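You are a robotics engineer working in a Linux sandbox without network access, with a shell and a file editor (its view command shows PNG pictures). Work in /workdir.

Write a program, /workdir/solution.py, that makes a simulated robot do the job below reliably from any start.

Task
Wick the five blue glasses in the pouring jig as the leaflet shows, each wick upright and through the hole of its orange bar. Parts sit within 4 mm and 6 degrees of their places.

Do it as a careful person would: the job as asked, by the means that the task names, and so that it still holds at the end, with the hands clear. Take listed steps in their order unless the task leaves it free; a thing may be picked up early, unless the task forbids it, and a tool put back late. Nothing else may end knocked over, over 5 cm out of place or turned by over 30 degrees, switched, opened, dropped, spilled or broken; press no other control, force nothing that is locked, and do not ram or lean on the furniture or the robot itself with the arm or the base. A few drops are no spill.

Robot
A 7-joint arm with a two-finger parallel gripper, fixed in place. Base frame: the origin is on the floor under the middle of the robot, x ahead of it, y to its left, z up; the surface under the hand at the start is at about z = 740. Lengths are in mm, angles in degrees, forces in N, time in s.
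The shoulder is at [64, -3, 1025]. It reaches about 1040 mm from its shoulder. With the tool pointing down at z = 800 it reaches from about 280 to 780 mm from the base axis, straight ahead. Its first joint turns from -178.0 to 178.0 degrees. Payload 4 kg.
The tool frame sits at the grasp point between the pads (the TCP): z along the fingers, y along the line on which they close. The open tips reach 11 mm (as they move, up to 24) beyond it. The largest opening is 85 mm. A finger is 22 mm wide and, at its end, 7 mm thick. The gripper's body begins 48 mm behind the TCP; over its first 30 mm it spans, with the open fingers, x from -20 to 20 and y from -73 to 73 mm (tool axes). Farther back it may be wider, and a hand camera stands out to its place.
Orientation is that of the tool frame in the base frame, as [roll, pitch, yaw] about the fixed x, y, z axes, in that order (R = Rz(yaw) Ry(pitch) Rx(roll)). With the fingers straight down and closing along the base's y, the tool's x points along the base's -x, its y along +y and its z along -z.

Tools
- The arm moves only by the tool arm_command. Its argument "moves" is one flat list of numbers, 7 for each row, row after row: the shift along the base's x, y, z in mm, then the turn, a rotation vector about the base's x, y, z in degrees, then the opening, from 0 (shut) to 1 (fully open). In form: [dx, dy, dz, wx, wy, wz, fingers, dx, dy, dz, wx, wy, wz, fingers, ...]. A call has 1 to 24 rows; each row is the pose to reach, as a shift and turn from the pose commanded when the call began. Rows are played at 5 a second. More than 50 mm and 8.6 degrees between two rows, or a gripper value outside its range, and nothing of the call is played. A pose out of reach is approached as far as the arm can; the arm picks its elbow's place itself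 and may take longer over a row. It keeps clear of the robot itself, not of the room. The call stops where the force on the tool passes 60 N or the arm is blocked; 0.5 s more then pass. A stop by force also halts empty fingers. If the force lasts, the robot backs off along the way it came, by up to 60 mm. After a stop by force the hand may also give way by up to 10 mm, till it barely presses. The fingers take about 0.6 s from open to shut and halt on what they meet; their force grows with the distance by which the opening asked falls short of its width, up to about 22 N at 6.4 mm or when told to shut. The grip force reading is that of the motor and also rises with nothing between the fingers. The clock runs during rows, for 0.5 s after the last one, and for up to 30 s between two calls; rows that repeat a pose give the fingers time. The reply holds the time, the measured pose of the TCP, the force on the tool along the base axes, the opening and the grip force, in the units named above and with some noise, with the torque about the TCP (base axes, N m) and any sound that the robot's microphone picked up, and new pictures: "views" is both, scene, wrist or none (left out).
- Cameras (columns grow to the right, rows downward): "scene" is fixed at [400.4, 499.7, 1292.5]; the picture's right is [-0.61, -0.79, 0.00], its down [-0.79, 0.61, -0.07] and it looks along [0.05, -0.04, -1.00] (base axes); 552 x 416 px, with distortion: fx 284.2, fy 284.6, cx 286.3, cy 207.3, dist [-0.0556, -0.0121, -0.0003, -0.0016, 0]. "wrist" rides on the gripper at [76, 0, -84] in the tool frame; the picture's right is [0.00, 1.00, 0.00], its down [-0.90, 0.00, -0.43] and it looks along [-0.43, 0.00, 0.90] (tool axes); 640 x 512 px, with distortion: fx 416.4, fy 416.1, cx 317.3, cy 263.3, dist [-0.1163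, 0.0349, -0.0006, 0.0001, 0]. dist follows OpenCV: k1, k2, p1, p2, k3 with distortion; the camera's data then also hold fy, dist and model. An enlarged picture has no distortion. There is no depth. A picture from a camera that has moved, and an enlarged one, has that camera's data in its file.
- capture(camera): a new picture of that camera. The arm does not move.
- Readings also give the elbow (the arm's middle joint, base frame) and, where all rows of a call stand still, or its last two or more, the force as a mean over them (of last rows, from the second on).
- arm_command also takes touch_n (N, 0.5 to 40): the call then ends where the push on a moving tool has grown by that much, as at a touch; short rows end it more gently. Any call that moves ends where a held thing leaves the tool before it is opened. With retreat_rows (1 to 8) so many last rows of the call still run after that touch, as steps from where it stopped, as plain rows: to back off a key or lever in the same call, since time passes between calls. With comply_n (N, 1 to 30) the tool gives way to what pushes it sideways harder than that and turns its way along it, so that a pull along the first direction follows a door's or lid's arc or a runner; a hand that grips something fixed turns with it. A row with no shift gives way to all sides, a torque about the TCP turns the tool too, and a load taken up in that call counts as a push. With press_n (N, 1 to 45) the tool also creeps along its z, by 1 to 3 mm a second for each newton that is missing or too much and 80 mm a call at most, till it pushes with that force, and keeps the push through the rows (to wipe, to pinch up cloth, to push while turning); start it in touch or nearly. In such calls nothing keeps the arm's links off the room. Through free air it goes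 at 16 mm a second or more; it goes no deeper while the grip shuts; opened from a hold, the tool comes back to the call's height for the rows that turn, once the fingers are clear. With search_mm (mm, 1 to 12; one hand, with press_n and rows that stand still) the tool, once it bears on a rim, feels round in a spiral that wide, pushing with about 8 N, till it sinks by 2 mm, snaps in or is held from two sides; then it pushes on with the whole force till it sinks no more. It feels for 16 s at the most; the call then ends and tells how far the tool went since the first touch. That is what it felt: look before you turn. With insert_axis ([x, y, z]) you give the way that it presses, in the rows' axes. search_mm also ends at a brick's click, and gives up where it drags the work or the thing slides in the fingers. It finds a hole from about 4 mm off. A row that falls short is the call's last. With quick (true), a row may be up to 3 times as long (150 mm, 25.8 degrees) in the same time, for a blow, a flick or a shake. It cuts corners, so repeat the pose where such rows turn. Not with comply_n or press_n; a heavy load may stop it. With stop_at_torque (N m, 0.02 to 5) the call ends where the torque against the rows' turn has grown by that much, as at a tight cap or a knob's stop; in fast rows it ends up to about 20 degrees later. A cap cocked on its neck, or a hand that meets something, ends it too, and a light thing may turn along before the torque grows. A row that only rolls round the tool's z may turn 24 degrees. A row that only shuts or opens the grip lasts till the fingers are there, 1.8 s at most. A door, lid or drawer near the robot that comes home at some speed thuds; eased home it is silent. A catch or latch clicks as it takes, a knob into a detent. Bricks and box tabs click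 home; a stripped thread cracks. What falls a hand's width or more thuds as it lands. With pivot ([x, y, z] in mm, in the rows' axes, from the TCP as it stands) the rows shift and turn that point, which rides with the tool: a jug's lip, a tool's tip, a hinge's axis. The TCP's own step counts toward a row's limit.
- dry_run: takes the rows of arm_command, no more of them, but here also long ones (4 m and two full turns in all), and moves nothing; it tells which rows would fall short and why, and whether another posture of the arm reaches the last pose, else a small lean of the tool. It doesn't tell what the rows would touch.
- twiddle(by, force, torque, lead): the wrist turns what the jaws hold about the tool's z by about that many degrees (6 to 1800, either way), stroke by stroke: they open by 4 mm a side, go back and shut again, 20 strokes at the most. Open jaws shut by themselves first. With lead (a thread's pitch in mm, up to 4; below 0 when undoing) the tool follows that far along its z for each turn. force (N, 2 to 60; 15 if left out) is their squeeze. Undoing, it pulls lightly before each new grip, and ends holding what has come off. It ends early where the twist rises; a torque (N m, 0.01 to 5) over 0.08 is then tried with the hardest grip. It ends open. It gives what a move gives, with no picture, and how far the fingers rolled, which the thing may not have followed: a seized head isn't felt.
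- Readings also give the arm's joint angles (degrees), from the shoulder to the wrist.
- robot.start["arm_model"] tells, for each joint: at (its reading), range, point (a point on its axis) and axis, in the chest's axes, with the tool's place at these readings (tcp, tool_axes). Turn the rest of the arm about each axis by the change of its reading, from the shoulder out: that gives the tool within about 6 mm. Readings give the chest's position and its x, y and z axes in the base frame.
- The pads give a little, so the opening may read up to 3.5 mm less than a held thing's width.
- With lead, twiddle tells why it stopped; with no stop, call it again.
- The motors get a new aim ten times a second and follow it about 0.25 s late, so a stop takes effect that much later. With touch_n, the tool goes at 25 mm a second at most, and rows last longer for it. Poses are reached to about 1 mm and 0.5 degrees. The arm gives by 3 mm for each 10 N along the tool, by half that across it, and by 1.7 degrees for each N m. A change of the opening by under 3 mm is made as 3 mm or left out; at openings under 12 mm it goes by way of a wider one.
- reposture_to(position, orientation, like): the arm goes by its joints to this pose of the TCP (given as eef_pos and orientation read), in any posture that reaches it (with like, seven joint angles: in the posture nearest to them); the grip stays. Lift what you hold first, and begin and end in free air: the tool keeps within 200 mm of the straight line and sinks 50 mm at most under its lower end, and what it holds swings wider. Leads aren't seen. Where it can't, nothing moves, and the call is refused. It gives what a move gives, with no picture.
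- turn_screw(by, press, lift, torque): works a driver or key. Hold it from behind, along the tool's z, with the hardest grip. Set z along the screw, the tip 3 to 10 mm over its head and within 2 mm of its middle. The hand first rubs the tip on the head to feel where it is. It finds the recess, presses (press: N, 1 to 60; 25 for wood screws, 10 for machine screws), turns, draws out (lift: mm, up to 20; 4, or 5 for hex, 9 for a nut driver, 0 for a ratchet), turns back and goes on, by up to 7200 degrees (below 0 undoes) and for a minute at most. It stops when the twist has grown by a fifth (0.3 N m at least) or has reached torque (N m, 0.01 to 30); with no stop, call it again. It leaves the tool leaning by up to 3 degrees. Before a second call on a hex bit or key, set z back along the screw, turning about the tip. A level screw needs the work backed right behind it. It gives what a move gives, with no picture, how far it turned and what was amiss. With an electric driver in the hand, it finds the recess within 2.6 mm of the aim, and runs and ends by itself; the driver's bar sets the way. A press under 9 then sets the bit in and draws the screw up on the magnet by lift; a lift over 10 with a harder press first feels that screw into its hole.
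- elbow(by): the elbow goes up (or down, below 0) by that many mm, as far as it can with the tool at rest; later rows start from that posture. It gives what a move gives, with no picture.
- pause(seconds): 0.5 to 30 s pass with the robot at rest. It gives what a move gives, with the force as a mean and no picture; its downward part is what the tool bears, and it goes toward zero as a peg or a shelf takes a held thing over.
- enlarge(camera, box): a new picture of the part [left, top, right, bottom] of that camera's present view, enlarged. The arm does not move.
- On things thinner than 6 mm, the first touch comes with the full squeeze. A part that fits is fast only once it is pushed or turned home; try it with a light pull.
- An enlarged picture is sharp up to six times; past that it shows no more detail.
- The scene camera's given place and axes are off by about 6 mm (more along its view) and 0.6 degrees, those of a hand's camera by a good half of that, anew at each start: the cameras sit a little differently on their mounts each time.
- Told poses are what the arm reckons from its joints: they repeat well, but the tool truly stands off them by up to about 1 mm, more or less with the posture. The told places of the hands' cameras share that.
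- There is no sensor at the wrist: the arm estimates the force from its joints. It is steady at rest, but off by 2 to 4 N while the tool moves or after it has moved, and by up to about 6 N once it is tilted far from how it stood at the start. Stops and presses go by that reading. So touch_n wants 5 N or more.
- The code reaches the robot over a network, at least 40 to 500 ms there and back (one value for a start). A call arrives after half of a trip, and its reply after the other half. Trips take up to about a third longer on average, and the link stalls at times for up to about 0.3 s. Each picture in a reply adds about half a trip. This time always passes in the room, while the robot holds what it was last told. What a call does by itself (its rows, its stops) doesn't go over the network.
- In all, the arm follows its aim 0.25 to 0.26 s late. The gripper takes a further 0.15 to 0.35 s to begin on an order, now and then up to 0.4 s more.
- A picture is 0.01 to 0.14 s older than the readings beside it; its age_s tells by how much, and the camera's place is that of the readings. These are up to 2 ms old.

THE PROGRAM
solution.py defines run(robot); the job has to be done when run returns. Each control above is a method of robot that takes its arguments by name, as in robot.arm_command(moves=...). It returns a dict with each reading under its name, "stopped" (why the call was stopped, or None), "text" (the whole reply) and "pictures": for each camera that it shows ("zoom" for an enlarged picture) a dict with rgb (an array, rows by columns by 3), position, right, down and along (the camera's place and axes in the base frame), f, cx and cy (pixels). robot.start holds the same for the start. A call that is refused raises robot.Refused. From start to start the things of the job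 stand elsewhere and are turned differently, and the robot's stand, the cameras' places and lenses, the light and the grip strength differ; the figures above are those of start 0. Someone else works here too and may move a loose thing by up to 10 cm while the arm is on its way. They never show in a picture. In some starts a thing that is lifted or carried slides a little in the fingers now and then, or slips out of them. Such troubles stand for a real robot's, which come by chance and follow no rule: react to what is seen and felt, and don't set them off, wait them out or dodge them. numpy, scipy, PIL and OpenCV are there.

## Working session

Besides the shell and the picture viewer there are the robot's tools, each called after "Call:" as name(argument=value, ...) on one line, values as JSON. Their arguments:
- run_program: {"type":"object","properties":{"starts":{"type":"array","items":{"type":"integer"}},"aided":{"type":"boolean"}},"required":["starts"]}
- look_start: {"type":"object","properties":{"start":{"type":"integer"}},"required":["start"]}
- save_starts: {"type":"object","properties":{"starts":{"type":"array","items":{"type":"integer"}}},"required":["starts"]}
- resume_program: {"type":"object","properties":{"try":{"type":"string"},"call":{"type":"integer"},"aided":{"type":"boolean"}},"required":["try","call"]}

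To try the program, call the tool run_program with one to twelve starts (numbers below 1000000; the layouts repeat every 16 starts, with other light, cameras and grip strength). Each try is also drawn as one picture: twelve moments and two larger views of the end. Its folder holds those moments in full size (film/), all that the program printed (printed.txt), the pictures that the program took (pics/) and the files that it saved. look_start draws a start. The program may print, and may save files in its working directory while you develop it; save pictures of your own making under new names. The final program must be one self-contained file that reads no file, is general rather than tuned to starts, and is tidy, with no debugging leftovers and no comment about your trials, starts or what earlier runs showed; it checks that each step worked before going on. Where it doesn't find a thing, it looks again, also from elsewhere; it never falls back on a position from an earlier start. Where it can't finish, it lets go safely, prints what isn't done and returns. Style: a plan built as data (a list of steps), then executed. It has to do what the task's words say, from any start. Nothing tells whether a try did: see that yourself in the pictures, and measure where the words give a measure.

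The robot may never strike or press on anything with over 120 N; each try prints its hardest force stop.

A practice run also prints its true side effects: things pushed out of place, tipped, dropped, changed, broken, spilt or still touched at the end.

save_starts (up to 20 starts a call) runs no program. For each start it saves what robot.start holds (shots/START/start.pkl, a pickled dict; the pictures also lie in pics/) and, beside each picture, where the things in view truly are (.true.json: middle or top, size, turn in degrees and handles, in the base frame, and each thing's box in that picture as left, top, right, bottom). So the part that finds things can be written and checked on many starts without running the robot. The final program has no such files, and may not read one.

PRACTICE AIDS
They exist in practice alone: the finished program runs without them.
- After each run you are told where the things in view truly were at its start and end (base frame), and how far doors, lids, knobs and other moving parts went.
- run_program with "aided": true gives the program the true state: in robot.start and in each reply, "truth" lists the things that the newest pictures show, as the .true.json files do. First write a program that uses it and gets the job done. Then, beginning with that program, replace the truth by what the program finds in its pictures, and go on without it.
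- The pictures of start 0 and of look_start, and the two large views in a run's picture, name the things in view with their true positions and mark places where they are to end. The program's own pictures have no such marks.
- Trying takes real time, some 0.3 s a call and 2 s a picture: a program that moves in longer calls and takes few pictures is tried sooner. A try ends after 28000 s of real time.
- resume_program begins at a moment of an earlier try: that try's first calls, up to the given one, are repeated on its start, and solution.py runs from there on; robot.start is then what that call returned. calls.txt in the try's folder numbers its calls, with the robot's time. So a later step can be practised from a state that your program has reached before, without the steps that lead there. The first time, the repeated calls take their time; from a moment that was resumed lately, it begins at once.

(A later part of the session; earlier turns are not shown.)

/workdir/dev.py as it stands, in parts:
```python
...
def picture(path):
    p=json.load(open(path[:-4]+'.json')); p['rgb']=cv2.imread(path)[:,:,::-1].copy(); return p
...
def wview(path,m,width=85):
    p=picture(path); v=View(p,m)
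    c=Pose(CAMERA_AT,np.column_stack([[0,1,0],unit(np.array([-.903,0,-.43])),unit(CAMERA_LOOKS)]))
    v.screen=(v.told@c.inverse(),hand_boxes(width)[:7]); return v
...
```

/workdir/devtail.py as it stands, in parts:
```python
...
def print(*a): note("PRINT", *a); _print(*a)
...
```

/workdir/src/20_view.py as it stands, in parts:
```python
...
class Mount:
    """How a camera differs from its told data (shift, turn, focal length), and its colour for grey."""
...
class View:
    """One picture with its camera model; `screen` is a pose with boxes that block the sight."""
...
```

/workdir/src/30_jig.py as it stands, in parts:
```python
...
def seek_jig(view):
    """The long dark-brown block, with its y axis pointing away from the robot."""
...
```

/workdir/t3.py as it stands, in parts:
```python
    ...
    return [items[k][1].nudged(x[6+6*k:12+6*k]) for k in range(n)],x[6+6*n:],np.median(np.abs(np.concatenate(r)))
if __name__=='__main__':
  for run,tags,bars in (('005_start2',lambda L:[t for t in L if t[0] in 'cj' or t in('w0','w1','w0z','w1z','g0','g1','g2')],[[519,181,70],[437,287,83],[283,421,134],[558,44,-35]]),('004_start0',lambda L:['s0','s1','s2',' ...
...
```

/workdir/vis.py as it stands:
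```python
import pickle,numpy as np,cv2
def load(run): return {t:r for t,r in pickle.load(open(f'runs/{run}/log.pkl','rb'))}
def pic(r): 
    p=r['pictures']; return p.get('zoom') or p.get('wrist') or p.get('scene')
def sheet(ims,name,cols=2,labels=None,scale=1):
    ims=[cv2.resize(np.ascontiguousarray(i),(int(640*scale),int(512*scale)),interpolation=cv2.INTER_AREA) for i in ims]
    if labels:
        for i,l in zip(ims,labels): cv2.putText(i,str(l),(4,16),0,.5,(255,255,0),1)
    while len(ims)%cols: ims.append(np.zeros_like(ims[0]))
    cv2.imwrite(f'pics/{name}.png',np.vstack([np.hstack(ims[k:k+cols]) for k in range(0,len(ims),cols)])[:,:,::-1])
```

Call:
run_program(starts=[16,17,18,19,20,22,23,24,25,26,27,28], aided=true)

```text
start 16: the program ran to its end; ended at 636 s after 329 calls; force stops 0; side effects: none; picture: runs/012_start16/film.png
truly, at the start (base frame, mm): blue flower glass middle [264.0, 460.0, 770.0], turned -159.0 degrees; long wick middle [623.0, 86.0, 794.0], turned -45.0 degrees; centring bar middle [329.0, 612.0, 747.0], turned 145.0 degrees; blue flower glass middle [146.0, 546.0, 770.0], turned -148.0 degrees; long wick middle [653.0, 116.0, 794.0], turned -45.0 degrees; centring bar middle [284.0, 366.0, 747.0], turned 162.0 degrees; blue flower glass middle [224.0, 705.0, 770.0], turned -52.0 degrees; long wick middle [682.0, 145.0, 794.0], turned -45.0 degrees; centring bar middle [526.0, 166.0, 747.0], turned 113.0 degrees; blue flower glass middle [219.0, 592.0, 770.0], turned 70.0 degrees; long wick middle [712.0, 175.0, 794.0], turned -45.0 degrees; centring bar middle [461.0, 320.0, 747.0], turned 29.0 degrees; blue flower glass middle [369.0, 716.0, 770.0], turned 21.0 degrees; long wick middle [742.0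, 205.0, 794.0], turned -45.0 degrees; centring bar middle [744.0, 89.0, 747.0], turned 85.0 degrees; wicking leaflet middle [597.0, 468.0, 883.0], turned -51.0 degrees
truly, at the end (base frame, mm): blue flower glass middle [598.0, 271.0, 776.0], turned 135.0 degrees; long wick middle [598.0, 273.0, 803.0], turned -165.0 degrees; centring bar middle [491.0, 379.0, 807.0], turned 135.0 degrees; blue flower glass middle [543.0, 326.0, 776.0], turned 0.0 degrees; long wick middle [543.0, 326.0, 803.0], turned -120.0 degrees; centring bar middle [543.0, 325.0, 807.0], turned -45.0 degrees; blue flower glass middle [438.0, 430.0, 776.0], turned -180.0 degrees; long wick middle [491.0, 378.0, 803.0], turned 75.0 degrees; centring bar middle [597.0, 273.0, 807.0], turned 135.0 degrees; blue flower glass middle [490.0, 379.0, 776.0], turned 90.0 degrees; long wick middle [438.0, 432.0, 803.0], turned 175.0 degrees; centring bar middle [385.0, 484.0, 807.0], turned -45.0 degrees; blue flower glass middle [386.0, 486.0, 776.0], turned -89.0 degrees; long wick middle [385.0, 485.0, 803.0], turned -93.0 degrees; centring bar middle [438.0, 432.0, 807.0], turned 135.0 degrees; wicking leaflet middle [597.0, 468.0, 883.0], turned -51.0 degrees
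Done.

start 17: the program ran to its end; ended at 646 s after 337 calls; force stops 0; side effects: none; picture: runs/012_start17/film.png
truly, at the start (base frame, mm): blue flower glass middle [284.0, 291.0, 770.0], turned -30.0 degrees; long wick middle [729.0, -91.0, 794.0], turned -45.0 degrees; centring bar middle [284.0, 397.0, 747.0], turned -133.0 degrees; blue flower glass middle [361.0, 351.0, 770.0], turned 37.0 degrees; long wick middle [759.0, -61.0, 794.0], turned -45.0 degrees; centring bar middle [468.0, 509.0, 747.0], turned -77.0 degrees; blue flower glass middle [466.0, 234.0, 770.0], turned 124.0 degrees; long wick middle [788.0, -32.0, 794.0], turned -45.0 degrees; centring bar middle [448.0, 133.0, 747.0], turned -56.0 degrees; blue flower glass middle [422.0, 401.0, 770.0], turned 49.0 degrees; long wick middle [818.0, -2.0, 794.0], turned -45.0 degrees; centring bar middle [583.0, 95.0, 747.0], turned 23.0 degrees; blue flower glass middle [332.0, 448.0, 770.0], turned -11.0 degrees; long wick middle [848.0, 28.0, 794.0], turned -45.0 degrees; centring bar middle [663.0, 30.0, 747.0], turned 46.0 degrees; wicking leaflet middle [707.0, 285.0, 883.0], turned -52.0 degrees
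truly, at the end (base frame, mm): blue flower glass middle [703.0, 95.0, 776.0], turned -135.0 degrees; long wick middle [704.0, 96.0, 803.0], turned -12.0 degrees; centring bar middle [598.0, 202.0, 807.0], turned 135.0 degrees; blue flower glass middle [649.0, 150.0, 776.0], turned 135.0 degrees; long wick middle [651.0, 148.0, 803.0], turned -150.0 degrees; centring bar middle [651.0, 149.0, 807.0], turned 135.0 degrees; blue flower glass middle [492.0, 307.0, 776.0], turned 45.0 degrees; long wick middle [597.0, 202.0, 803.0], turned 57.0 degrees; centring bar middle [704.0, 96.0, 807.0], turned 135.0 degrees; blue flower glass middle [599.0, 200.0, 776.0], turned -135.0 degrees; long wick middle [545.0, 255.0, 803.0], turned -83.0 degrees; centring bar middle [492.0, 307.0, 807.0], turned 135.0 degrees; blue flower glass middle [543.0, 257.0, 776.0], turned 180.0 degrees; long wick middle [492.0, 307.0, 803.0], turned -129.0 degrees; centring bar middle [544.0, 256.0, 807.0], turned -45.0 degrees; wicking leaflet middle [707.0, 285.0, 883.0], turned -52.0 degrees
Done.

start 18: the program ran to its end; ended at 622 s after 333 calls; force stops 0; side effects: none; picture: runs/012_start18/film.png
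truly, at the start (base frame, mm): blue flower glass middle [289.0, 524.0, 770.0], turned -12.0 degrees; long wick middle [623.0, 86.0, 794.0], turned -45.0 degrees; centring bar middle [283.0, 421.0, 747.0], turned 44.0 degrees; blue flower glass middle [312.0, 752.0, 770.0], turned 178.0 degrees; long wick middle [653.0, 116.0, 794.0], turned -45.0 degrees; centring bar middle [437.0, 287.0, 747.0], turned 173.0 degrees; blue flower glass middle [339.0, 653.0, 770.0], turned 5.0 degrees; long wick middle [682.0, 145.0, 794.0], turned -45.0 degrees; centring bar middle [518.0, 181.0, 747.0], turned -20.0 degrees; blue flower glass middle [243.0, 688.0, 770.0], turned -103.0 degrees; long wick middle [712.0, 175.0, 794.0], turned -45.0 degrees; centring bar middle [558.0, 45.0, 747.0], turned -125.0 degrees; blue flower glass middle [168.0, 505.0, 770.0], turned 60.0 degrees; long wick middle [742.0, 205.0, 794.0], turned -45.0 degrees; centring bar middle [724.0, 258.0, 747.0], turned 121.0 degrees; matchbox middle [-50.0, 601.0, 758.0], turned -45.0 degrees
truly, at the end (base frame, mm): blue flower glass middle [545.0, 324.0, 776.0], turned -45.0 degrees; long wick middle [598.0, 271.0, 803.0], turned 45.0 degrees; centring bar middle [544.0, 324.0, 807.0], turned 135.0 degrees; blue flower glass middle [385.0, 484.0, 776.0], turned 45.0 degrees; long wick middle [544.0, 324.0, 803.0], turned 7.0 degrees; centring bar middle [438.0, 431.0, 807.0], turned 135.0 degrees; blue flower glass middle [491.0, 378.0, 776.0], turned 135.0 degrees; long wick middle [492.0, 378.0, 803.0], turned -105.0 degrees; centring bar middle [599.0, 271.0, 807.0], turned -45.0 degrees; blue flower glass middle [439.0, 431.0, 776.0], turned 135.0 degrees; long wick middle [438.0, 431.0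, 803.0], turned 65.0 degrees; centring bar middle [492.0, 378.0, 807.0], turned -45.0 degrees; blue flower glass middle [598.0, 271.0, 776.0], turned 45.0 degrees; long wick middle [386.0, 484.0, 803.0], turned -55.0 degrees; centring bar middle [386.0, 484.0, 807.0], turned -45.0 degrees; wicking leaflet middle [594.0, 493.0, 883.0], turned -47.0 degrees
Done.

start 19: the program ran to its end; ended at 69 s after 25 calls; force stops 0; side effects: none; picture: runs/012_start19/film.png
truly, at the start (base frame, mm): blue flower glass middle [532.0, 108.0, 770.0], turned -117.0 degrees; long wick middle [729.0, -20.0, 794.0], turned -45.0 degrees; centring bar middle [316.0, 492.0, 747.0], turned 18.0 degrees; blue flower glass middle [205.0, 485.0, 770.0], turned -133.0 degrees; long wick middle [759.0, 9.0, 794.0], turned -45.0 degrees; centring bar middle [654.0, 23.0, 747.0], turned 156.0 degrees; blue flower glass middle [395.0, 605.0, 770.0], turned -165.0 degrees; long wick middle [788.0, 39.0, 794.0], turned -45.0 degrees; centring bar middle [482.0, 248.0, 747.0], turned 9.0 degrees; blue flower glass middle [352.0, 287.0, 770.0], turned -25.0 degrees; long wick middle [818.0, 69.0, 794.0], turned -45.0 degrees; centring bar middle [835.0, 189.0, 747.0], turned 159.0 degrees; blue flower glass middle [412.0, 364.0, 770.0], turned 8.0 degrees; long wick middle [848.0, 99.0, 794.0], turned -45.0 degrees; centring bar middle [724.0, 101.0, 747.0], turned -80.0 degrees; wicking leaflet middle [671.0, 411.0, 883.0], turned -48.0 degrees
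truly, at the end (base frame, mm): blue flower glass middle [532.0, 108.0, 770.0], turned -117.0 degrees; long wick middle [729.0, -20.0, 794.0], turned -45.0 degrees; centring bar middle [316.0, 492.0, 747.0], turned 18.0 degrees; blue flower glass middle [205.0, 485.0, 770.0], turned -133.0 degrees; centring bar middle [654.0, 23.0, 747.0], turned 156.0 degrees; blue flower glass middle [395.0, 605.0, 770.0], turned -165.0 degrees; centring bar middle [482.0, 248.0, 747.0], turned 9.0 degrees; blue flower glass middle [352.0, 287.0, 770.0], turned -25.0 degrees; centring bar middle [835.0, 189.0, 747.0], turned 159.0 degrees; blue flower glass middle [412.0, 364.0, 770.0], turned 8.0 degrees; centring bar middle [724.0, 101.0, 747.0], turned -80.0 degrees
find the jig: cannot find the jig
find the jig: out of reach, approached as far as the arm can: row 15 (row 15: the arm would meet the robot's body; short by 22.0 mm and 5.0 degrees)
Not done: find the jig; find the parts; glass at seat 5; glass at seat 4; glass at seat 3; glass at seat 2; glass at seat 1; wick at seat 5; wick at seat 4; wick at seat 3; wick at seat 2; wick at seat 1; bar at seat 5; bar at seat 4; bar at seat 3; bar at seat 2; bar at seat 1; take the hand away

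start 20: the program ran to its end; ended at 741 s after 328 calls; force stops 0; side effects: none; picture: runs/012_start20/film.png
truly, at the start (base frame, mm): blue flower glass middle [238.0, 547.0, 770.0], turned 61.0 degrees; long wick middle [588.0, 50.0, 794.0], turned -45.0 degrees; centring bar middle [202.0, 345.0, 747.0], turned -101.0 degrees; blue flower glass middle [328.0, 588.0, 770.0], turned 111.0 degrees; long wick middle [617.0, 80.0, 794.0], turned -45.0 degrees; centring bar middle [493.0, 118.0, 747.0], turned 131.0 degrees; blue flower glass middle [294.0, 389.0, 770.0], turned -3.0 degrees; long wick middle [647.0, 110.0, 794.0], turned -45.0 degrees; centring bar middle [562.0, 155.0, 747.0], turned 50.0 degrees; blue flower glass middle [117.0, 489.0, 770.0], turned 36.0 degrees; long wick middle [677.0, 140.0, 794.0], turned -45.0 degrees; centring bar middle [643.0, 188.0, 747.0], turned 177.0 degrees; blue flower glass middle [263.0, 631.0, 770.0], turned -140.0 degrees; long wick middle [706.0, 169.0, 794.0], turned -45.0 degrees; centring bar middle [361.0, 301.0, 747.0], turned -1.0 degrees; sealed scent vial middle [-29.0, 636.0, 771.0], turned -45.0 degrees
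truly, at the end (base frame, mm): blue flower glass middle [454.0, 343.0, 776.0], turned -90.0 degrees; long wick middle [562.0, 236.0, 803.0], turned -15.0 degrees; centring bar middle [563.0, 236.0, 807.0], turned 135.0 degrees; blue flower glass middle [351.0, 448.0, 776.0], turned 90.0 degrees; long wick middle [509.0, 290.0, 803.0], turned 30.0 degrees; centring bar middle [456.0, 342.0, 807.0], turned 135.0 degrees; blue flower glass middle [510.0, 290.0, 776.0], turned -135.0 degrees; long wick middle [457.0, 342.0, 803.0], turned 57.0 degrees; centring bar middle [509.0, 291.0, 807.0], turned 135.0 degrees; blue flower glass middle [563.0, 240.0, 776.0], turned -138.0 degrees; long wick middle [403.0, 397.0, 803.0], turned -165.0 degrees; centring bar middle [349.0, 448.0, 807.0], turned 135.0 degrees; blue flower glass middle [404.0, 395.0, 776.0], turned -180.0 degrees; long wick middle [349.0, 449.0, 803.0], turned 30.0 degrees; centring bar middle [403.0, 397.0, 807.0], turned -45.0 degrees; wicking leaflet middle [566.0, 453.0, 883.0], turned -45.0 degrees
Done.

start 22: the program ran to its end; ended at 737 s after 375 calls; force stops 0; side effects: none; picture: runs/012_start22/film.png
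truly, at the start (base frame, mm): blue flower glass middle [323.0, 568.0, 770.0], turned -111.0 degrees; long wick middle [694.0, -56.0, 794.0], turned -45.0 degrees; centring bar middle [402.0, 314.0, 747.0], turned -137.0 degrees; blue flower glass middle [218.0, 448.0, 770.0], turned -128.0 degrees; long wick middle [723.0, -26.0, 794.0], turned -45.0 degrees; centring bar middle [508.0, 182.0, 747.0], turned -8.0 degrees; blue flower glass middle [290.0, 351.0, 770.0], turned 63.0 degrees; long wick middle [753.0, 4.0, 794.0], turned -45.0 degrees; centring bar middle [583.0, 74.0, 747.0], turned -95.0 degrees; blue flower glass middle [351.0, 459.0, 770.0], turned 121.0 degrees; long wick middle [783.0, 34.0, 794.0], turned -45.0 degrees; centring bar middle [360.0, 241.0, 747.0], turned 99.0 degrees; blue flower glass middle [437.0, 541.0, 770.0], turned -96.0 degrees; long wick middle [812.0, 63.0, 794.0], turned -45.0 degrees; centring bar middle [751.0, -104.0, 747.0], turned 157.0 degrees; sealed scent vial middle [78.0, 530.0, 771.0], turned -45.0 degrees
truly, at the end (base frame, mm): blue flower glass middle [509.0, 289.0, 776.0], turned -135.0 degrees; long wick middle [669.0, 131.0, 803.0], turned -120.0 degrees; centring bar middle [402.0, 314.0, 747.0], turned -137.0 degrees; blue flower glass middle [614.0, 186.0, 776.0], turned 45.0 degrees; long wick middle [615.0, 185.0, 803.0], turned 45.0 degrees; centring bar middle [508.0, 291.0, 807.0], turned -45.0 degrees; blue flower glass middle [669.0, 131.0, 776.0], turned 46.0 degrees; long wick middle [563.0, 237.0, 803.0], turned 57.0 degrees; centring bar middle [614.0, 184.0, 807.0], turned -45.0 degrees; blue flower glass middle [562.0, 237.0, 776.0], turned -90.0 degrees; long wick middle [508.0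, 290.0, 803.0], turned 48.0 degrees; centring bar middle [669.0, 131.0, 807.0], turned 135.0 degrees; blue flower glass middle [455.0, 344.0, 776.0], turned -90.0 degrees; long wick middle [457.0, 342.0, 803.0], turned -81.0 degrees; centring bar middle [563.0, 237.0, 807.0], turned -45.0 degrees; wicking leaflet middle [646.0, 346.0, 883.0], turned -42.0 degrees
bar at seat 1: no bar can be reached
bar at seat 1: no bar can be reached
bar at seat 1: no bar can be reached
bar at seat 1: no bar can be reached
Not done: bar at seat 1; take the hand away

start 23: the program ran to its end; ended at 717 s after 362 calls; force stops 0; side effects: none; picture: runs/012_start23/film.png
truly, at the start (base frame, mm): blue flower glass middle [164.0, 540.0, 770.0], turned -105.0 degrees; long wick middle [658.0, 121.0, 794.0], turned -45.0 degrees; centring bar middle [372.0, 412.0, 747.0], turned -6.0 degrees; blue flower glass middle [286.0, 597.0, 770.0], turned -141.0 degrees; long wick middle [688.0, 151.0, 794.0], turned -45.0 degrees; centring bar middle [583.0, 201.0, 747.0], turned -161.0 degrees; blue flower glass middle [152.0, 661.0, 770.0], turned -137.0 degrees; long wick middle [718.0, 181.0, 794.0], turned -45.0 degrees; centring bar middle [306.0, 511.0, 747.0], turned -22.0 degrees; blue flower glass middle [323.0, 668.0, 770.0], turned 117.0 degrees; long wick middle [747.0, 210.0, 794.0], turned -45.0 degrees; centring bar middle [506.0, 299.0, 747.0], turned -26.0 degrees; blue flower glass middle [401.0, 769.0, 770.0], turned 168.0 degrees; long wick middle [777.0, 240.0, 794.0], turned -45.0 degrees; centring bar middle [709.0, 76.0, 747.0], turned 150.0 degrees; matchbox middle [-14.0, 636.0, 758.0], turned -45.0 degrees
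truly, at the end (base frame, mm): blue flower glass middle [633.0, 306.0, 776.0], turned 135.0 degrees; long wick middle [632.0, 308.0, 803.0], turned -58.0 degrees; centring bar middle [581.0, 361.0, 807.0], turned 135.0 degrees; blue flower glass middle [580.0, 359.0, 776.0], turned 90.0 degrees; long wick middle [580.0, 361.0, 803.0], turned -165.0 degrees; centring bar middle [526.0, 415.0, 807.0], turned -45.0 degrees; blue flower glass middle [473.0, 466.0, 776.0], turned 0.0 degrees; long wick middle [526.0, 414.0, 803.0], turned -87.0 degrees; centring bar middle [633.0, 307.0, 807.0], turned -45.0 degrees; blue flower glass middle [527.0, 414.0, 776.0], turned 180.0 degrees; long wick middle [473.0, 467.0, 803.0], turned -57.0 degrees; centring bar middle [420.0, 520.0, 807.0], turned -45.0 degrees; blue flower glass middle [422.0, 519.0, 776.0], turned 135.0 degrees; long wick middle [421.0, 520.0, 803.0], turned -118.0 degrees; centring bar middle [473.0, 467.0, 807.0], turned -45.0 degrees; wicking leaflet middle [577.0, 539.0, 883.0], turned -45.0 degrees
Done.

start 24: the program ran to its end; ended at 677 s after 367 calls; force stops 0; side effects: none; picture: runs/012_start24/film.png
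truly, at the start (base frame, mm): blue flower glass middle [310.0, 372.0, 770.0], turned 134.0 degrees; long wick middle [694.0, 86.0, 794.0], turned -45.0 degrees; centring bar middle [429.0, 299.0, 747.0], turned -116.0 degrees; blue flower glass middle [379.0, 660.0, 770.0], turned -51.0 degrees; long wick middle [723.0, 115.0, 794.0], turned -45.0 degrees; centring bar middle [394.0, 416.0, 747.0], turned -72.0 degrees; blue flower glass middle [220.0, 546.0, 770.0], turned 24.0 degrees; long wick middle [753.0, 145.0, 794.0], turned -45.0 degrees; centring bar middle [471.0, 366.0, 747.0], turned 12.0 degrees; blue flower glass middle [344.0, 514.0, 770.0], turned 169.0 degrees; long wick middle [783.0, 175.0, 794.0], turned -45.0 degrees; centring bar middle [545.0, 267.0, 747.0], turned 6.0 degrees; blue flower glass middle [292.0, 616.0, 770.0], turned 167.0 degrees; long wick middle [812.0, 204.0, 794.0], turned -45.0 degrees; centring bar middle [914.0, 240.0, 747.0], turned 126.0 degrees; wicking leaflet middle [674.0, 443.0, 883.0], turned -45.0 degrees
truly, at the end (base frame, mm): blue flower glass middle [669.0, 271.0, 776.0], turned 90.0 degrees; long wick middle [668.0, 273.0, 803.0], turned 30.0 degrees; centring bar middle [668.0, 273.0, 807.0], turned -45.0 degrees; blue flower glass middle [455.0, 485.0, 776.0], turned -2.0 degrees; long wick middle [615.0, 324.0, 803.0], turned -18.0 degrees; centring bar middle [561.0, 378.0, 807.0], turned 135.0 degrees; blue flower glass middle [562.0, 376.0, 776.0], turned -45.0 degrees; long wick middle [562.0, 377.0, 803.0], turned 33.0 degrees; centring bar middle [509.0, 431.0, 807.0], turned 135.0 degrees; blue flower glass middle [615.0, 323.0, 776.0], turned 135.0 degrees; long wick middle [509.0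, 430.0, 803.0], turned 54.0 degrees; centring bar middle [615.0, 325.0, 807.0], turned 135.0 degrees; blue flower glass middle [510.0, 430.0, 776.0], turned 90.0 degrees; long wick middle [455.0, 484.0, 803.0], turned 23.0 degrees; centring bar middle [455.0, 484.0, 807.0], turned -46.0 degrees; wicking leaflet middle [674.0, 443.0, 883.0], turned -45.0 degrees
Done.

start 25: the program ran to its end; ended at 798 s after 351 calls; force stops 0; side effects: none; picture: runs/012_start25/film.png
truly, at the start (base frame, mm): blue flower glass middle [313.0, 336.0, 770.0], turned -78.0 degrees; long wick middle [764.0, -56.0, 794.0], turned -45.0 degrees; centring bar middle [540.0, 559.0, 747.0], turned -116.0 degrees; blue flower glass middle [240.0, 391.0, 770.0], turned 84.0 degrees; long wick middle [794.0, -26.0, 794.0], turned -45.0 degrees; centring bar middle [485.0, 269.0, 747.0], turned -59.0 degrees; blue flower glass middle [489.0, 413.0, 770.0], turned 147.0 degrees; long wick middle [824.0, 4.0, 794.0], turned -45.0 degrees; centring bar middle [393.0, 254.0, 747.0], turned 143.0 degrees; blue flower glass middle [393.0, 442.0, 770.0], turned 61.0 degrees; long wick middle [853.0, 34.0, 794.0], turned -45.0 degrees; centring bar middle [518.0, 146.0, 747.0], turned -55.0 degrees; blue flower glass middle [431.0, 530.0, 770.0], turned 131.0 degrees; long wick middle [883.0, 63.0, 794.0], turned -45.0 degrees; centring bar middle [709.0, 18.0, 747.0], turned -33.0 degrees; wicking leaflet middle [755.0, 330.0, 883.0], turned -42.0 degrees
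truly, at the end (base frame, mm): blue flower glass middle [738.0, 131.0, 776.0], turned 0.0 degrees; long wick middle [738.0, 131.0, 803.0], turned -72.0 degrees; centring bar middle [578.0, 290.0, 807.0], turned 135.0 degrees; blue flower glass middle [684.0, 185.0, 776.0], turned -90.0 degrees; long wick middle [685.0, 185.0, 803.0], turned -117.0 degrees; centring bar middle [526.0, 344.0, 807.0], turned -45.0 degrees; blue flower glass middle [580.0, 289.0, 776.0], turned -45.0 degrees; long wick middle [632.0, 237.0, 803.0], turned -138.0 degrees; centring bar middle [738.0, 132.0, 807.0], turned -44.0 degrees; blue flower glass middle [632.0, 238.0, 776.0], turned 90.0 degrees; long wick middle [579.0, 289.0, 803.0], turned -52.0 degrees; centring bar middle [685.0, 184.0, 807.0], turned 135.0 degrees; blue flower glass middle [524.0, 345.0, 776.0], turned -45.0 degrees; long wick middle [526.0, 343.0, 803.0], turned 95.0 degrees; centring bar middle [632.0, 238.0, 807.0], turned -45.0 degrees; wicking leaflet middle [755.0, 330.0, 883.0], turned -42.0 degrees
Done.

start 26: the program ran to its end; ended at 693 s after 335 calls; force stops 0; side effects: wicking bar3 is still touched; picture: runs/012_start26/film.png
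truly, at the start (base frame, mm): blue flower glass middle [404.0, 605.0, 770.0], turned 104.0 degrees; long wick middle [658.0, 50.0, 794.0], turned -45.0 degrees; centring bar middle [488.0, 252.0, 747.0], turned -174.0 degrees; blue flower glass middle [243.0, 434.0, 770.0], turned -59.0 degrees; long wick middle [688.0, 80.0, 794.0], turned -45.0 degrees; centring bar middle [323.0, 332.0, 747.0], turned 45.0 degrees; blue flower glass middle [403.0, 353.0, 770.0], turned -176.0 degrees; long wick middle [718.0, 110.0, 794.0], turned -45.0 degrees; centring bar middle [619.0, 136.0, 747.0], turned -111.0 degrees; blue flower glass middle [282.0, 574.0, 770.0], turned 69.0 degrees; long wick middle [747.0, 140.0, 794.0], turned -45.0 degrees; centring bar middle [710.0, 200.0, 749.0], turned -127.0 degrees; blue flower glass middle [355.0, 509.0, 770.0], turned -10.0 degrees; long wick middle [777.0, 169.0, 794.0], turned -45.0 degrees; centring bar middle [631.0, 7.0, 747.0], turned 68.0 degrees; wicking leaflet middle [637.0, 453.0, 883.0], turned -45.0 degrees
truly, at the end (base frame, mm): blue flower glass middle [419.0, 450.0, 776.0], turned 45.0 degrees; long wick middle [633.0, 237.0, 803.0], turned 180.0 degrees; centring bar middle [473.0, 397.0, 807.0], turned -45.0 degrees; blue flower glass middle [632.0, 238.0, 776.0], turned 90.0 degrees; long wick middle [579.0, 291.0, 803.0], turned -105.0 degrees; centring bar middle [633.0, 238.0, 807.0], turned -46.0 degrees; blue flower glass middle [578.0, 291.0, 776.0], turned -90.0 degrees; long wick middle [527.0, 343.0, 803.0], turned -120.0 degrees; centring bar middle [579.0, 290.0, 807.0], turned 135.0 degrees; blue flower glass middle [472.0, 397.0, 776.0], turned -135.0 degrees; long wick middle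 [473.0, 397.0, 803.0], turned -72.0 degrees; centring bar middle [709.0, 200.0, 889.0], turned -127.0 degrees; blue flower glass middle [525.0, 344.0, 776.0], turned 0.0 degrees; long wick middle [420.0, 448.0, 803.0], turned -102.0 degrees; centring bar middle [528.0, 343.0, 807.0], turned -45.0 degrees; wicking leaflet middle [637.0, 453.0, 883.0], turned -45.0 degrees
wick at seat 2: stopped in row 9: the held thing left the tool; the commanded pose is now the measured one
bar at seat 1: there is no room to park the bar
bar at seat 1: there is no room to park the bar
bar at seat 1: there is no room to park the bar
bar at seat 1: there is no room to park the bar
Not done: bar at seat 1; take the hand away

start 27: the program ran to its end; ended at 690 s after 332 calls; force stops 0; side effects: none; picture: runs/012_start27/film.png
truly, at the start (base frame, mm): blue flower glass middle [196.0, 528.0, 770.0], turned 28.0 degrees; long wick middle [658.0, 50.0, 794.0], turned -45.0 degrees; centring bar middle [353.0, 270.0, 747.0], turned -44.0 degrees; blue flower glass middle [332.0, 454.0, 770.0], turned -92.0 degrees; long wick middle [688.0, 80.0, 794.0], turned -45.0 degrees; centring bar middle [227.0, 438.0, 747.0], turned 79.0 degrees; blue flower glass middle [441.0, 333.0, 770.0], turned -127.0 degrees; long wick middle [718.0, 110.0, 794.0], turned -45.0 degrees; centring bar middle [533.0, 106.0, 747.0], turned 38.0 degrees; blue flower glass middle [442.0, 645.0, 770.0], turned 138.0 degrees; long wick middle [747.0, 140.0, 794.0], turned -45.0 degrees; centring bar middle [480.0, 258.0, 747.0], turned -81.0 degrees; blue flower glass middle [302.0, 667.0, 770.0], turned -123.0 degrees; long wick middle [777.0, 169.0, 794.0], turned -45.0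 degrees; centring bar middle [783.0, 73.0, 747.0], turned 145.0 degrees; wicking leaflet middle [643.0, 408.0, 883.0], turned -47.0 degrees
truly, at the end (base frame, mm): blue flower glass middle [580.0, 289.0, 776.0], turned 0.0 degrees; long wick middle [634.0, 235.0, 803.0], turned -18.0 degrees; centring bar middle [581.0, 290.0, 807.0], turned -45.0 degrees; blue flower glass middle [634.0, 235.0, 776.0], turned 179.0 degrees; long wick middle [582.0, 290.0, 803.0], turned -165.0 degrees; centring bar middle [527.0, 342.0, 807.0], turned -45.0 degrees; blue flower glass middle [528.0, 342.0, 776.0], turned 0.0 degrees; long wick middle [527.0, 343.0, 803.0], turned 45.0 degrees; centring bar middle [634.0, 236.0, 807.0], turned -45.0 degrees; blue flower glass middle [422.0, 447.0, 776.0], turned 90.0 degrees; long wick middle [474.0, 396.0, 803.0], turned -116.0 degrees; centring bar middle [422.0, 449.0, 807.0], turned 135.0 degrees; blue flower glass middle [474.0, 395.0, 776.0], turned 135.0 degrees; long wick middle [421.0, 448.0, 803.0], turned 32.0 degrees; centring bar middle [475.0, 396.0, 807.0], turned 136.0 degrees; wicking leaflet middle [643.0, 408.0, 883.0], turned -47.0 degrees
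Done.

start 28: the program ran to its end; ended at 627 s after 326 calls; force stops 0; side effects: none; picture: runs/012_start28/film.png
truly, at the start (base frame, mm): blue flower glass middle [334.0, 620.0, 770.0], turned 153.0 degrees; long wick middle [658.0, 121.0, 794.0], turned -45.0 degrees; centring bar middle [521.0, 263.0, 747.0], turned 73.0 degrees; blue flower glass middle [174.0, 494.0, 770.0], turned -101.0 degrees; long wick middle [688.0, 151.0, 794.0], turned -45.0 degrees; centring bar middle [404.0, 385.0, 747.0], turned -15.0 degrees; blue flower glass middle [275.0, 680.0, 770.0], turned -118.0 degrees; long wick middle [718.0, 181.0, 794.0], turned -45.0 degrees; centring bar middle [435.0, 307.0, 747.0], turned -70.0 degrees; blue flower glass middle [324.0, 458.0, 770.0], turned 97.0 degrees; long wick middle [747.0, 210.0, 794.0], turned -45.0 degrees; centring bar middle [579.0, 169.0, 747.0], turned 147.0 degrees; blue flower glass middle [398.0, 702.0, 770.0], turned -112.0 degrees; long wick middle [777.0, 240.0, 794.0], turned -45.0 degrees; centring bar middle [685.0, 39.0, 747.0], turned -62.0 degrees; matchbox middle [-14.0, 636.0, 758.0], turned -45.0 degrees
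truly, at the end (base frame, mm): blue flower glass middle [527.0, 414.0, 776.0], turned 0.0 degrees; long wick middle [633.0, 308.0, 803.0], turned 15.0 degrees; centring bar middle [473.0, 467.0, 807.0], turned -45.0 degrees; blue flower glass middle [633.0, 307.0, 776.0], turned -180.0 degrees; long wick middle [580.0, 361.0, 803.0], turned -45.0 degrees; centring bar middle [421.0, 519.0, 807.0], turned 135.0 degrees; blue flower glass middle [474.0, 467.0, 776.0], turned 135.0 degrees; long wick middle [527.0, 413.0, 803.0], turned -138.0 degrees; centring bar middle [633.0, 308.0, 807.0], turned -45.0 degrees; blue flower glass middle [580.0, 360.0, 776.0], turned 135.0 degrees; long wick middle [474.0, 467.0, 803.0], turned -87.0 degrees; centring bar middle [580.0, 360.0, 807.0], turned -45.0 degrees; blue flower glass middle [421.0, 521.0, 776.0], turned -180.0 degrees; long wick middle [421.0, 519.0, 803.0], turned 21.0 degrees; centring bar middle [527.0, 413.0, 807.0], turned 135.0 degrees; wicking leaflet middle [632.0, 504.0, 883.0], turned -50.0 degrees
Done.
```

```bash
cd /workdir && python rep.py 012 | cut -c1-190
```

```text
== 012_start16
   #47 held glass [-0.6 -0.6 -0.2 -0.5  0.3 -5. ] 0.91  err [ 0.5 -0.1 -0.6] tilt 0.6/1 dyaw -0.3
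   #128 held wick [-0.2 -0.1  0.1  0.   0.1 -0. ] 0.72  err [0.1 0.5 0.1] tilt 0.1/0 dyaw 0.0
   #329 t636 PRINT Done.
   #329 t636 real time 620.79 cpu 43.75
== 012_start17
   #44 held glass [-0.8  1.4 -0.4  2.1 -1.4 -3.3] 0.85  err [-1.  -0.1 -0.9] tilt 2.5/0 dyaw -2.6
   #48 held glass [-1.2 -1.4  0.2 -2.1  2.8  3.2] 0.9  err [ 0.5 -1.3 -0.9] tilt 3.3/2 dyaw 0.0
   #107 held glass [-2.8 -0.9 -1.5 -0.8  1.9  0.1] 0.79  err [-0.6 -1.4 -1. ] tilt 2.2/0 dyaw 0.7
   #127 held wick [ 17.1   0.9  -8.3   3.1 -12.   -0.3] 0.62  err [ 7.5  0.6 -9.6] tilt 12.7/0 dyaw 0.0
   #154 t296 put wick [650.2 148.1 750.3|-0.3 -0.0 -89.9] -2.94
   #189 held wick [ 2.6 -1.8 -5.6 -2.7 -2.3  0.1] 0.62  err [ 1.3  0.8 -5.9] tilt 3.6/0 dyaw 0.0
   #217 held wick [-1.8 -0.2  1.   0.8 -2.7 -0. ] 0.95  err [-2.3  3.1 -0.5] tilt 2.9/0 dyaw -0.0
   #337 t646 PRINT Done.
   #337 t646 real time 646.17 cpu 55.77
== 012_start18
   #101 t192 sight glass [312.9 751.4 740.0|-0.0 0.0 42.9] 0.77
   #212 held wick [ 1.2 -0.4 -4.  -0.5 -0.4  0. ] 0.5  err [ 1.4 -0.1 -4.1] tilt 0.7/0 dyaw 0.0
   #257 held bar [ 0.3  0.2  0.  -0.4 -0.2  0.1] 0.74  err [ 0.5 -1.2 -2.2] tilt 0.6/1 dyaw -0.1
   #279 held bar [-0.1  0.  -0.5 -1.1 -0.  -0. ] 0.79  err [ 0.5 -0.9 -2.7] tilt 1.1/1 dyaw 0.2
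   #299 held bar [-0.2  0.1 -0.1  0.2 -0.1  0.1] 0.79  err [ 1.  -0.6 -1.5] tilt 0.0/0 dyaw 0.1
   #333 t622 PRINT Done.
   #333 t622 real time 626.95 cpu 51.42
== 012_start19
   #22 t58 PRINT find the jig: cannot find the jig
   #25 t69 PRINT find the jig: out of reach, approached as far as the arm can: row 15 (row 15: the arm would meet the robot's body; short by 22.0 mm and 5.0 degrees)
   #25 t69 PRINT Not done: find the jig; find the parts; glass at seat 5; glass at seat 4; glass at seat 3; glass at seat 2; glass at seat 1; wick at seat 5; wick at seat 4; wick at seat 3; 
   #25 t69 real time 52.25 cpu 4.69
== 012_start20
   #30 t86 put glass [562.6 235.7 744.1|0.0 -0.2 -135.0] -2.13
   #35 t94 inspect glass [-1.8 3.1 -0.0|0.0 -0.0 86.9] 0.99 [0.0 0.0 7.0|0.0 0.0 0.0] 0.00
   #45 held glass [-3.2 -0.6 -0.6  0.1  1.6 -0.1] 0.86  err [-0.8 -0.9 -1.1] tilt 1.6/0 dyaw -0.4
   #66 held glass [ -1.    1.7 -17.6   1.1   0.9  -3.2] 0.96  err [-0.7  0.5 -1.5] tilt 1.4/1 dyaw -0.3
   #70 held glass [-3.4 -0.6  0.7 -1.1  2.9 -8.5] 0.93  err [ 1.1 -0.9 -1.4] tilt 3.3/4 dyaw 0.3
   #111 held glass [ 0.2  0.7 -0.4  0.4 -0.2  4.7] 0.93  err [-0.5  0.6 -0.5] tilt 0.3/1 dyaw 0.4
   #128 held wick [ 0.5 -0.   1.   0.2 -0.4 -0. ] 0.78  err [-0.2  0.1  0.9] tilt 0.7/0 dyaw -0.0
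   #168 held wick [ 0.9  0.1  1.1  0.1 -0.6 -0. ] 0.78  err [0.3 0.4 1.2] tilt 0.4/0 dyaw 0.0
   #277 held bar [ 0.   0.   0.  -0.4 -0.1  0.2] 0.79  err [ 0.1  0.2 -1.3] tilt 0.3/0 dyaw 0.5
   #328 t740 PRINT Done.
   #328 t740 real time 702.44 cpu 56.73
== 012_start22
   #88 held glass [ 0.3 -0.3 -0.2 -0.1 -0.4 -3.1] 0.92  err [ 0.2  0.1 -1.2] tilt 0.5/1 dyaw 0.2
   #126 held wick [-0.6 -0.6 -1.4 -0.5  0.7 -0. ] 0.7  err [ 0.2 -0.4 -1.8] tilt 0.9/0 dyaw 0.0
   #129 held wick [-1.2 -1.  -3.2 -1.3  1.9 -0. ] 0.95  err [ 0.8 -1.1 -3.1] tilt 2.1/0 dyaw 0.0
   #132 t258 put wick [669.7 130.9 750.1|0.3 -0.3 -60.0] -3.11
   #137 t266 inspect wick [1.7 0.6 0.0|0.0 0.0 45.0] 0.97 [-1.1 0.5 -0.0|-0.2 -0.9 0.0] 0.79
   #146 held wick [ 1.2  1.1 -4.   1.3 -1.8 -0. ] 0.95  err [-0.2 -0.2 -3.9] tilt 2.4/0 dyaw 0.0
   #150 held wick [-1.5 -0.9  4.  -0.8  1.2 -0. ] 0.95  err [ 0.3 -0.7 -0.5] tilt 1.3/2 dyaw 0.0
   #209 held wick [ 2.3 -1.7 -4.6 -2.1 -2.3  0.1] 0.6  err [ 1.1  0.3 -4.6] tilt 3.1/0 dyaw -0.0
   #213 held wick [-1.1  1.3  1.1 -1.6 -1.8  0. ] 0.95  err [-1.8  2.4  0.3] tilt 2.7/0 dyaw 0.0
   #254 held bar [-0.1 -0.   0.   0.6  0.4  0.2] 0.79  err [-0.2 -0.2 -1.7] tilt 0.7/1 dyaw 0.4
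   #315 held bar [-0.2  0.5 -0.4  1.1  0.1  0.1] 0.77  err [-0.4  0.1 -1.1] tilt 1.6/1 dyaw 0.0
   #323 t612 inspect bar [0.1 1.5 -0.0|-0.0 -0.0 -0.4] 0.96 [-0.5 -1.9 -46.0|-0.3 1.4 -90.0] 0.79
   #330 t626 PRINT bar at seat 1: no bar can be reached
   #345 t663 PRINT bar at seat 1: no bar can be reached
   #360 t699 PRINT bar at seat 1: no bar can be reached
   #375 t736 PRINT bar at seat 1: no bar can be reached
   #375 t736 PRINT Not done: bar at seat 1; take the hand away
   #375 t736 real time 733.30 cpu 89.95
== 012_start23
   #93 t192 sight glass [-49.1 729.3 740.0|0.0 -0.0 28.7] 0.32
   #160 held wick [-0.6 -0.2 -2.2 -1.9  2.7 -0.1] 0.85  err [ 1.3  1.9 -1.9] tilt 3.3/0 dyaw 0.0
   #248 held wick [-0.4 -0.7  1.3  1.7 -1.9 -0. ] 0.97  err [-3.3  0.4  0.3] tilt 2.8/0 dyaw -0.0
   #311 held bar [ 0.3 -0.1 -0.3 -0.1 -0.1  0.1] 0.79  err [ 0.7  0.5 -1. ] tilt 0.2/0 dyaw -0.2
   #362 t717 PRINT Done.
   #362 t717 real time 701.97 cpu 77.95
== 012_start24
   #25 held glass [-0.4  0.2 -0.2  0.1  0.6 -3.3] 0.94  err [-1.5  1.6 -1.5] tilt 0.4/1 dyaw -0.1
   #42 held glass [-0.7  2.3 -1.2  0.7  0.3  0.1] 0.87  err [-2.2  0.2 -1.6] tilt 0.9/0 dyaw 0.5
   #73 t144 inspect glass [2.5 -1.4 -0.0|-0.0 -0.0 45.0] 1.00 [0.0 0.0 7.0|0.0 0.0 0.0] 0.00
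   #103 held glass [-2.  -0.1 -1.7 -0.   2.  -0.1] 0.94  err [-1.8 -1.3 -1.8] tilt 2.2/0 dyaw 0.3
   #123 held wick [-0.2 -0.5 -1.2 -0.5  0.6 -0. ] 0.72  err [-0.9  1.2 -2. ] tilt 0.8/0 dyaw 0.0
   #127 held wick [-1.  -0.7 -3.2 -1.1  1.8 -0. ] 0.95  err [-1.3  1.  -3.2] tilt 2.3/1 dyaw 0.0
   #130 t242 put wick [667.8 272.7 749.9|-0.2 -0.3 90.0] -3.33
   #281 t515 put bar [554.5 201.6 737.9|-0.2 -0.5 74.9] -2.07
   #317 held bar [ 0.3 -0.  -1.6  3.3  0.1 -0.5] 0.99  err [-1.   0.9 -2.3] tilt 3.5/3 dyaw 0.5
   #367 t677 PRINT Done.
   #367 t677 real time 665.93 cpu 51.50
== 012_start25
   #49 held glass [ 0.9  0.6 -0.9  0.2 -0.6  4.7] 0.95  err [-0.1 -0.5 -2.4] tilt 0.4/1 dyaw 0.0
   #107 held glass [-0.6 -0.3 -1.1 -1.6  0.4  0.1] 0.9  err [-1.2  1.  -1.1] tilt 2.0/0 dyaw -0.1
   #111 held glass [ 0.7  1.8 -0.3  3.2 -0.2 -0.4] 0.88  err [ 0.  -0.8 -1.2] tilt 3.1/2 dyaw -0.6
   #119 t274 inspect glass [-2.9 0.3 0.0|-0.0 -0.0 45.0] 0.99 [0.0 0.0 7.0|0.0 0.0 -0.0] 0.00
   #128 held wick [ 1.2  0.   3.7 -0.1 -0.1  0. ] 0.86  err [0.9 1.1 3.6] tilt 0.1/0 dyaw 0.0
   #131 held wick [-1.  -0.2 -3.2 -0.   0.1  0. ] 0.97  err [-0.3  1.1  1. ] tilt 0.4/0 dyaw -0.0
   #191 held wick [ 1.4 -1.9 -4.4  0.4  0.7 -0. ] 0.42  err [ 1.8 -0.5 -4.5] tilt 0.5/0 dyaw 0.0
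   #212 held wick [ 2.1 -0.8 -4.5 -1.  -1.8  0. ] 0.7  err [ 0.3  0.8 -4.7] tilt 2.3/0 dyaw 0.0
   #302 held bar [-0.1  0.  -0.1  0.   0.2 -0.2] 0.74  err [ 0.5  0.3 -1.7] tilt 0.4/0 dyaw -0.2
   #351 t798 PRINT Done.
   #351 t798 real time 728.25 cpu 47.48
== 012_start26
   #88 held glass [-1.4 -1.4 -0.2 -1.   1.4  4.9] 0.95  err [ 0.2 -0.5 -1.4] tilt 1.8/2 dyaw -0.3
   #185 t380 STOP stopped in row 9: the held thing left the tool; the commanded pose is now the measured one
   #185 t380 PRINT wick at seat 2: stopped in row 9: the held thing left the tool; the commanded pose is now the measured one
   #271 held bar [ 0.   0.2  0.   0.3  0.1 -0.1] 0.7  err [ 0.6  0.1 -1.5] tilt 0.4/0 dyaw 0.0
   #331 held bar [ 0.7  0.7  0.2  4.5 -0.6 -0.3] 0.98  err [-0.8  1.3 -1.6] tilt 4.7/6 dyaw -0.3
   #331 t684 PRINT bar at seat 1: there is no room to park the bar
   #333 t690 PRINT bar at seat 1: there is no room to park the bar
   #334 t691 PRINT bar at seat 1: there is no room to park the bar
   #335 t692 PRINT bar at seat 1: there is no room to park the bar
   #335 t692 PRINT Not done: bar at seat 1; take the hand away
   #335 t692 real time 668.03 cpu 54.63
== 012_start27
   #129 held wick [ 0.4 -0.   1.6  0.4 -0.6 -0. ] 0.62  err [0.6 0.6 1.9] tilt 0.9/0 dyaw 0.0
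   #318 held bar [ 0.1  2.7 -2.2  0.4 -0.2 -0.2] 0.82  err [ 0.8  0.1 -2. ] tilt 0.9/0 dyaw -0.5
   #332 t690 PRINT Done.
   #332 t690 real time 664.67 cpu 49.73
== 012_start28
   #152 t295 put wick [579.5 361.3 751.1|0.2 0.0 0.3] -2.06
   #326 t627 PRINT Done.
   #326 t627 real time 622.66 cpu 46.35
```

```bash
cd /workdir && cat > t21.py <<'E'
from dev import *
d='runs/012_start19'
F=sorted(glob.glob(d+'/pics/*.png')); print([os.path.basename(f) for f in F])
v=View(picture(F[0]),Mount()); print(seek_jig(v))
m=Mount(); ims=[picture(F[0])['rgb']]
for f in F[2:9]:
    v=wview(f,m); j,s=seek_jig(v); print(j.p,j.yaw,s,m.grey); ims.append(picture(f)['rgb'])
sheet(ims[:6],'a',3,scale=.6)
E
python t21.py; grep -n -B6 -A8 "left the tool" runs/012_start26/notes.txt | cut -c1-150 | head -24; grep -E "^(18[2-6]) " runs/012_start26/calls.txt | cut -c1-200
```

```text
['000_scene.png', '000_wrist.png', '005_wrist.png', '009_wrist.png', '012_wrist.png', '015_wrist.png', '019_wrist.png', '023_wrist.png', '027_wrist.png', '030_wrist.png']
(Pose(p=array([-45. , 843.7, 740. ]), R=array([[ 0.17, -0.98,  0.  ],
       [ 0.98,  0.17,  0.  ],
       [ 0.  ,  0.  ,  1.  ]])), 0.6593058705329895)
[-120.61  901.93  740.  ] 38.0 0.40991148352622986 [167.08 139.16 103.28]
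[719.81 117.62 740.  ] -138.00000000000003 0.18076443672180176 [167.08 139.16 103.28]
[600.37 154.59 740.  ] -19.999999999999993 0.06577557325363159 [167.08 139.16 103.28]
[592.65 276.63 740.  ] -46.0 0.1453750729560852 [167.08 139.16 103.28]
[ -206.46 -1055.84   740.  ] 180.0 0.0 [167.08 139.16 103.28]
[245.63 813.79 740.  ] -44.00000000000002 0.302040696144104 [167.08 139.16 103.28]
[ -444.85 -1129.     740.  ] 180.0 0.0 [167.08 139.16 103.28]
46-#166 t341 held wick [0.1 0.0 0.2|-0.0 0.1 -0.0] 0.95 [717.5 110.3 813.7|0.1 0.1 15.4] 2.50
47-#170 t349 held wick [-0.1 -0.0 0.5|0.0 -0.1 0.0] 0.97 [525.8 343.5 823.5|0.1 -0.1 -59.8] 2.50
48-#173 t357 put wick [525.7 343.3 753.2|0.1 -0.1 -59.8] -0.03
49-#178 t365 inspect wick [0.1 -0.4 0.0|0.0 0.0 45.0] 0.97 [-1.8 -0.4 0.0|0.0 -1.4 -0.0] 0.93
50-#181 t370 sight wick [747.1 140.4 744.0|0.0 -0.0 0.0] 0.95
51-#184 t378 grip wick [747.1 140.3 830.0|179.8 -9.8 30.0] 2.50
52:#185 t380 STOP stopped in row 9: the held thing left the tool; the commanded pose is now the measured one
53:#185 t380 PRINT wick at seat 2: stopped in row 9: the held thing left the tool; the commanded pose is now the measured one
54-#197 t405 sight wick [747.1 140.3 744.0|0.0 -0.0 1.0] 0.95
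55-#200 t413 grip wick [747.3 140.2 829.7|-179.9 -10.0 46.2] 2.50
56-#203 t416 held wick [0.7 0.3 0.5|-0.4 0.7 -0.0] 0.95 [747.1 140.7 814.4|-0.3 0.8 16.1] 2.50
57-#207 t424 held wick [-0.4 -0.3 -0.4|0.1 -0.1 -0.0] 0.95 [472.9 397.3 823.0|0.1 -0.1 -74.7] 2.50
58-#210 t433 put wick [473.3 396.9 752.9|0.1 -0.1 -74.7] -0.31
59-#215 t440 inspect wick [0.0 0.3 0.0|0.0 -0.0 45.0] 0.97 [-2.0 0.2 -0.0|-0.1 -1.6 0.0] 0.93
60-#218 t445 sight wick [776.6 170.1 744.0|0.0 -0.0 -0.0] 0.95
61-#221 t453 grip wick [776.7 169.5 830.2|179.8 -9.9 29.8] 2.50
182 372.3 s arm_command
183 375.9 s arm_command
184 378.1 s arm_command
185 380.3 s arm_command
186 381.7 s arm_command
```

View /workdir/pics/a.png

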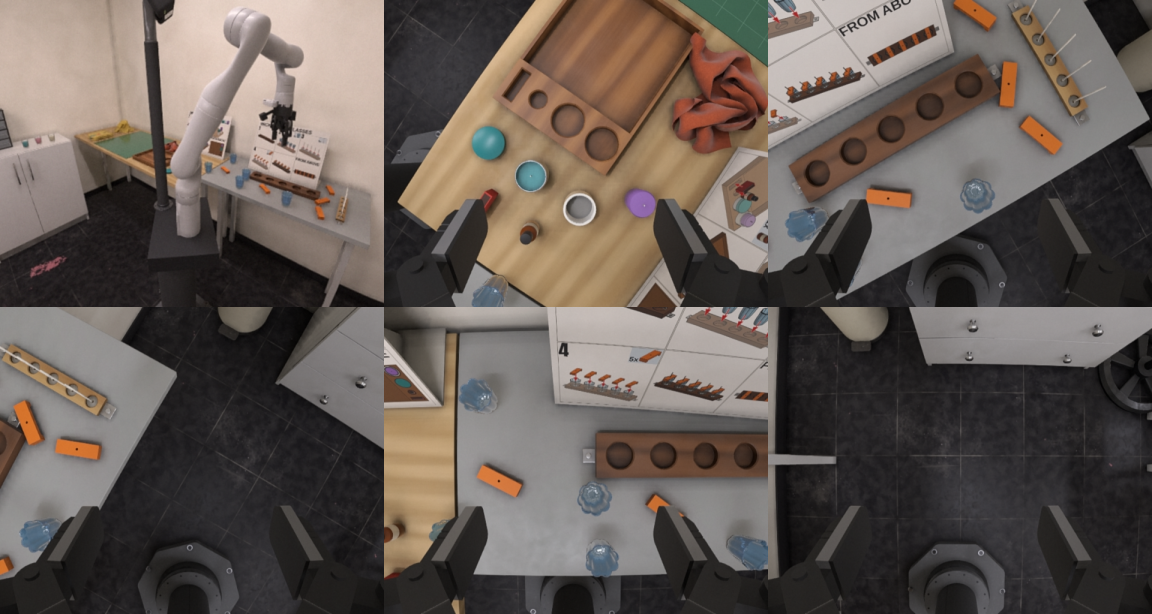

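```bash
cd /workdir && ls shots | tr '\n' ' ' | cut -c1-200; echo; cat > lays.py <<'E'
"""true layouts of the 16 starts, from all saved truth"""
from dev import *
def layouts():
    import collections
    L=collections.defaultdict(lambda:{})
    for d in sorted(glob.glob('/workdir/shots/*')):
        s=int(re.sub(r'\D','',os.path.basename(d)))%16
        for f in glob.glob(d+'/pics/*.true.json')+glob.glob(d+'/*.true.json'):
            T=json.load(open(f)); T=T if isinstance(T,list) else T.get('things',T)
            for t in T:
                if any(k in t['name'] for k in('flower glass','long wick','centring bar','wicking leaflet')):
                    c=np.array(t['centre']); 
                    if not any(k[0]==t['name'] and np.hypot(k[1]-c[0],k[2]-c[1])<15 for k in L[s]): L[s][(t['name'],c[0],c[1])]=t
    return {s:list(v.values()) for s,v in L.items()}
import re
if __name__=='__main__':
    L=layouts(); out={}
    for s in sorted(L):
        T=L[s]; W=np.array([t['centre'] for t in T if 'long wick' in t['name']]); wy=[t['yaw'] for t in T if 'long wick' in t['name']]
        st=pickle.load(open(glob.glob(f'/workdir/shots/*{s}/start.pkl')[0],'rb')) if 0 else None
        print(s,[sum(k in t['name'] for t in T) for k in('glass','long wick','bar','leaflet')],W.mean(0) if len(W) else None,wy[:1])
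E
python lays.py
```

```text
0 1 10 100 101 102 103 104 105 106 107 108 109 11 110 111 112 113 114 115 116 117 118 119 12 120 121 122 123 124 125 126 127 128 129 13 130 131 132 133 134 135 136 137 138 139 14 15 2 3 4 5 6 7 8 9 

0 [5, 5, 5, 1] [682.4 145.4 794. ] [-45.0]
1 [5, 5, 5, 1] [788.4 -31.8 794. ] [-45.0]
2 [5, 5, 5, 1] [682.4 145.4 794. ] [-45.0]
3 [5, 5, 5, 1] [788.4  39.2 794. ] [-45.0]
4 [5, 5, 5, 1] [647.  109.6 794. ] [-45.0]
5 [5, 5, 5, 1] [ 585. -430.  794.] [-90.0]
6 [5, 5, 5, 1] [753.    3.8 794. ] [-45.0]
7 [5, 5, 5, 1] [717.6 180.4 794. ] [-45.0]
8 [5, 5, 5, 1] [753.  145.4 794. ] [-45.0]
9 [5, 5, 5, 1] [823.6   3.8 794. ] [-45.0]
10 [5, 5, 5, 1] [717.6 109.6 794. ] [-45.0]
11 [5, 5, 5, 1] [717.6 109.8 794. ] [-45.0]
12 [5, 5, 5, 1] [717.6 180.4 794. ] [-45.0]
13 [5, 5, 5, 0] [788.4 109.8 794. ] [-45.0]
14 [5, 5, 5, 1] [753.   74.6 794. ] [-45.0]
15 [5, 5, 5, 1] [788.4  38.8 794. ] [-45.0]
```

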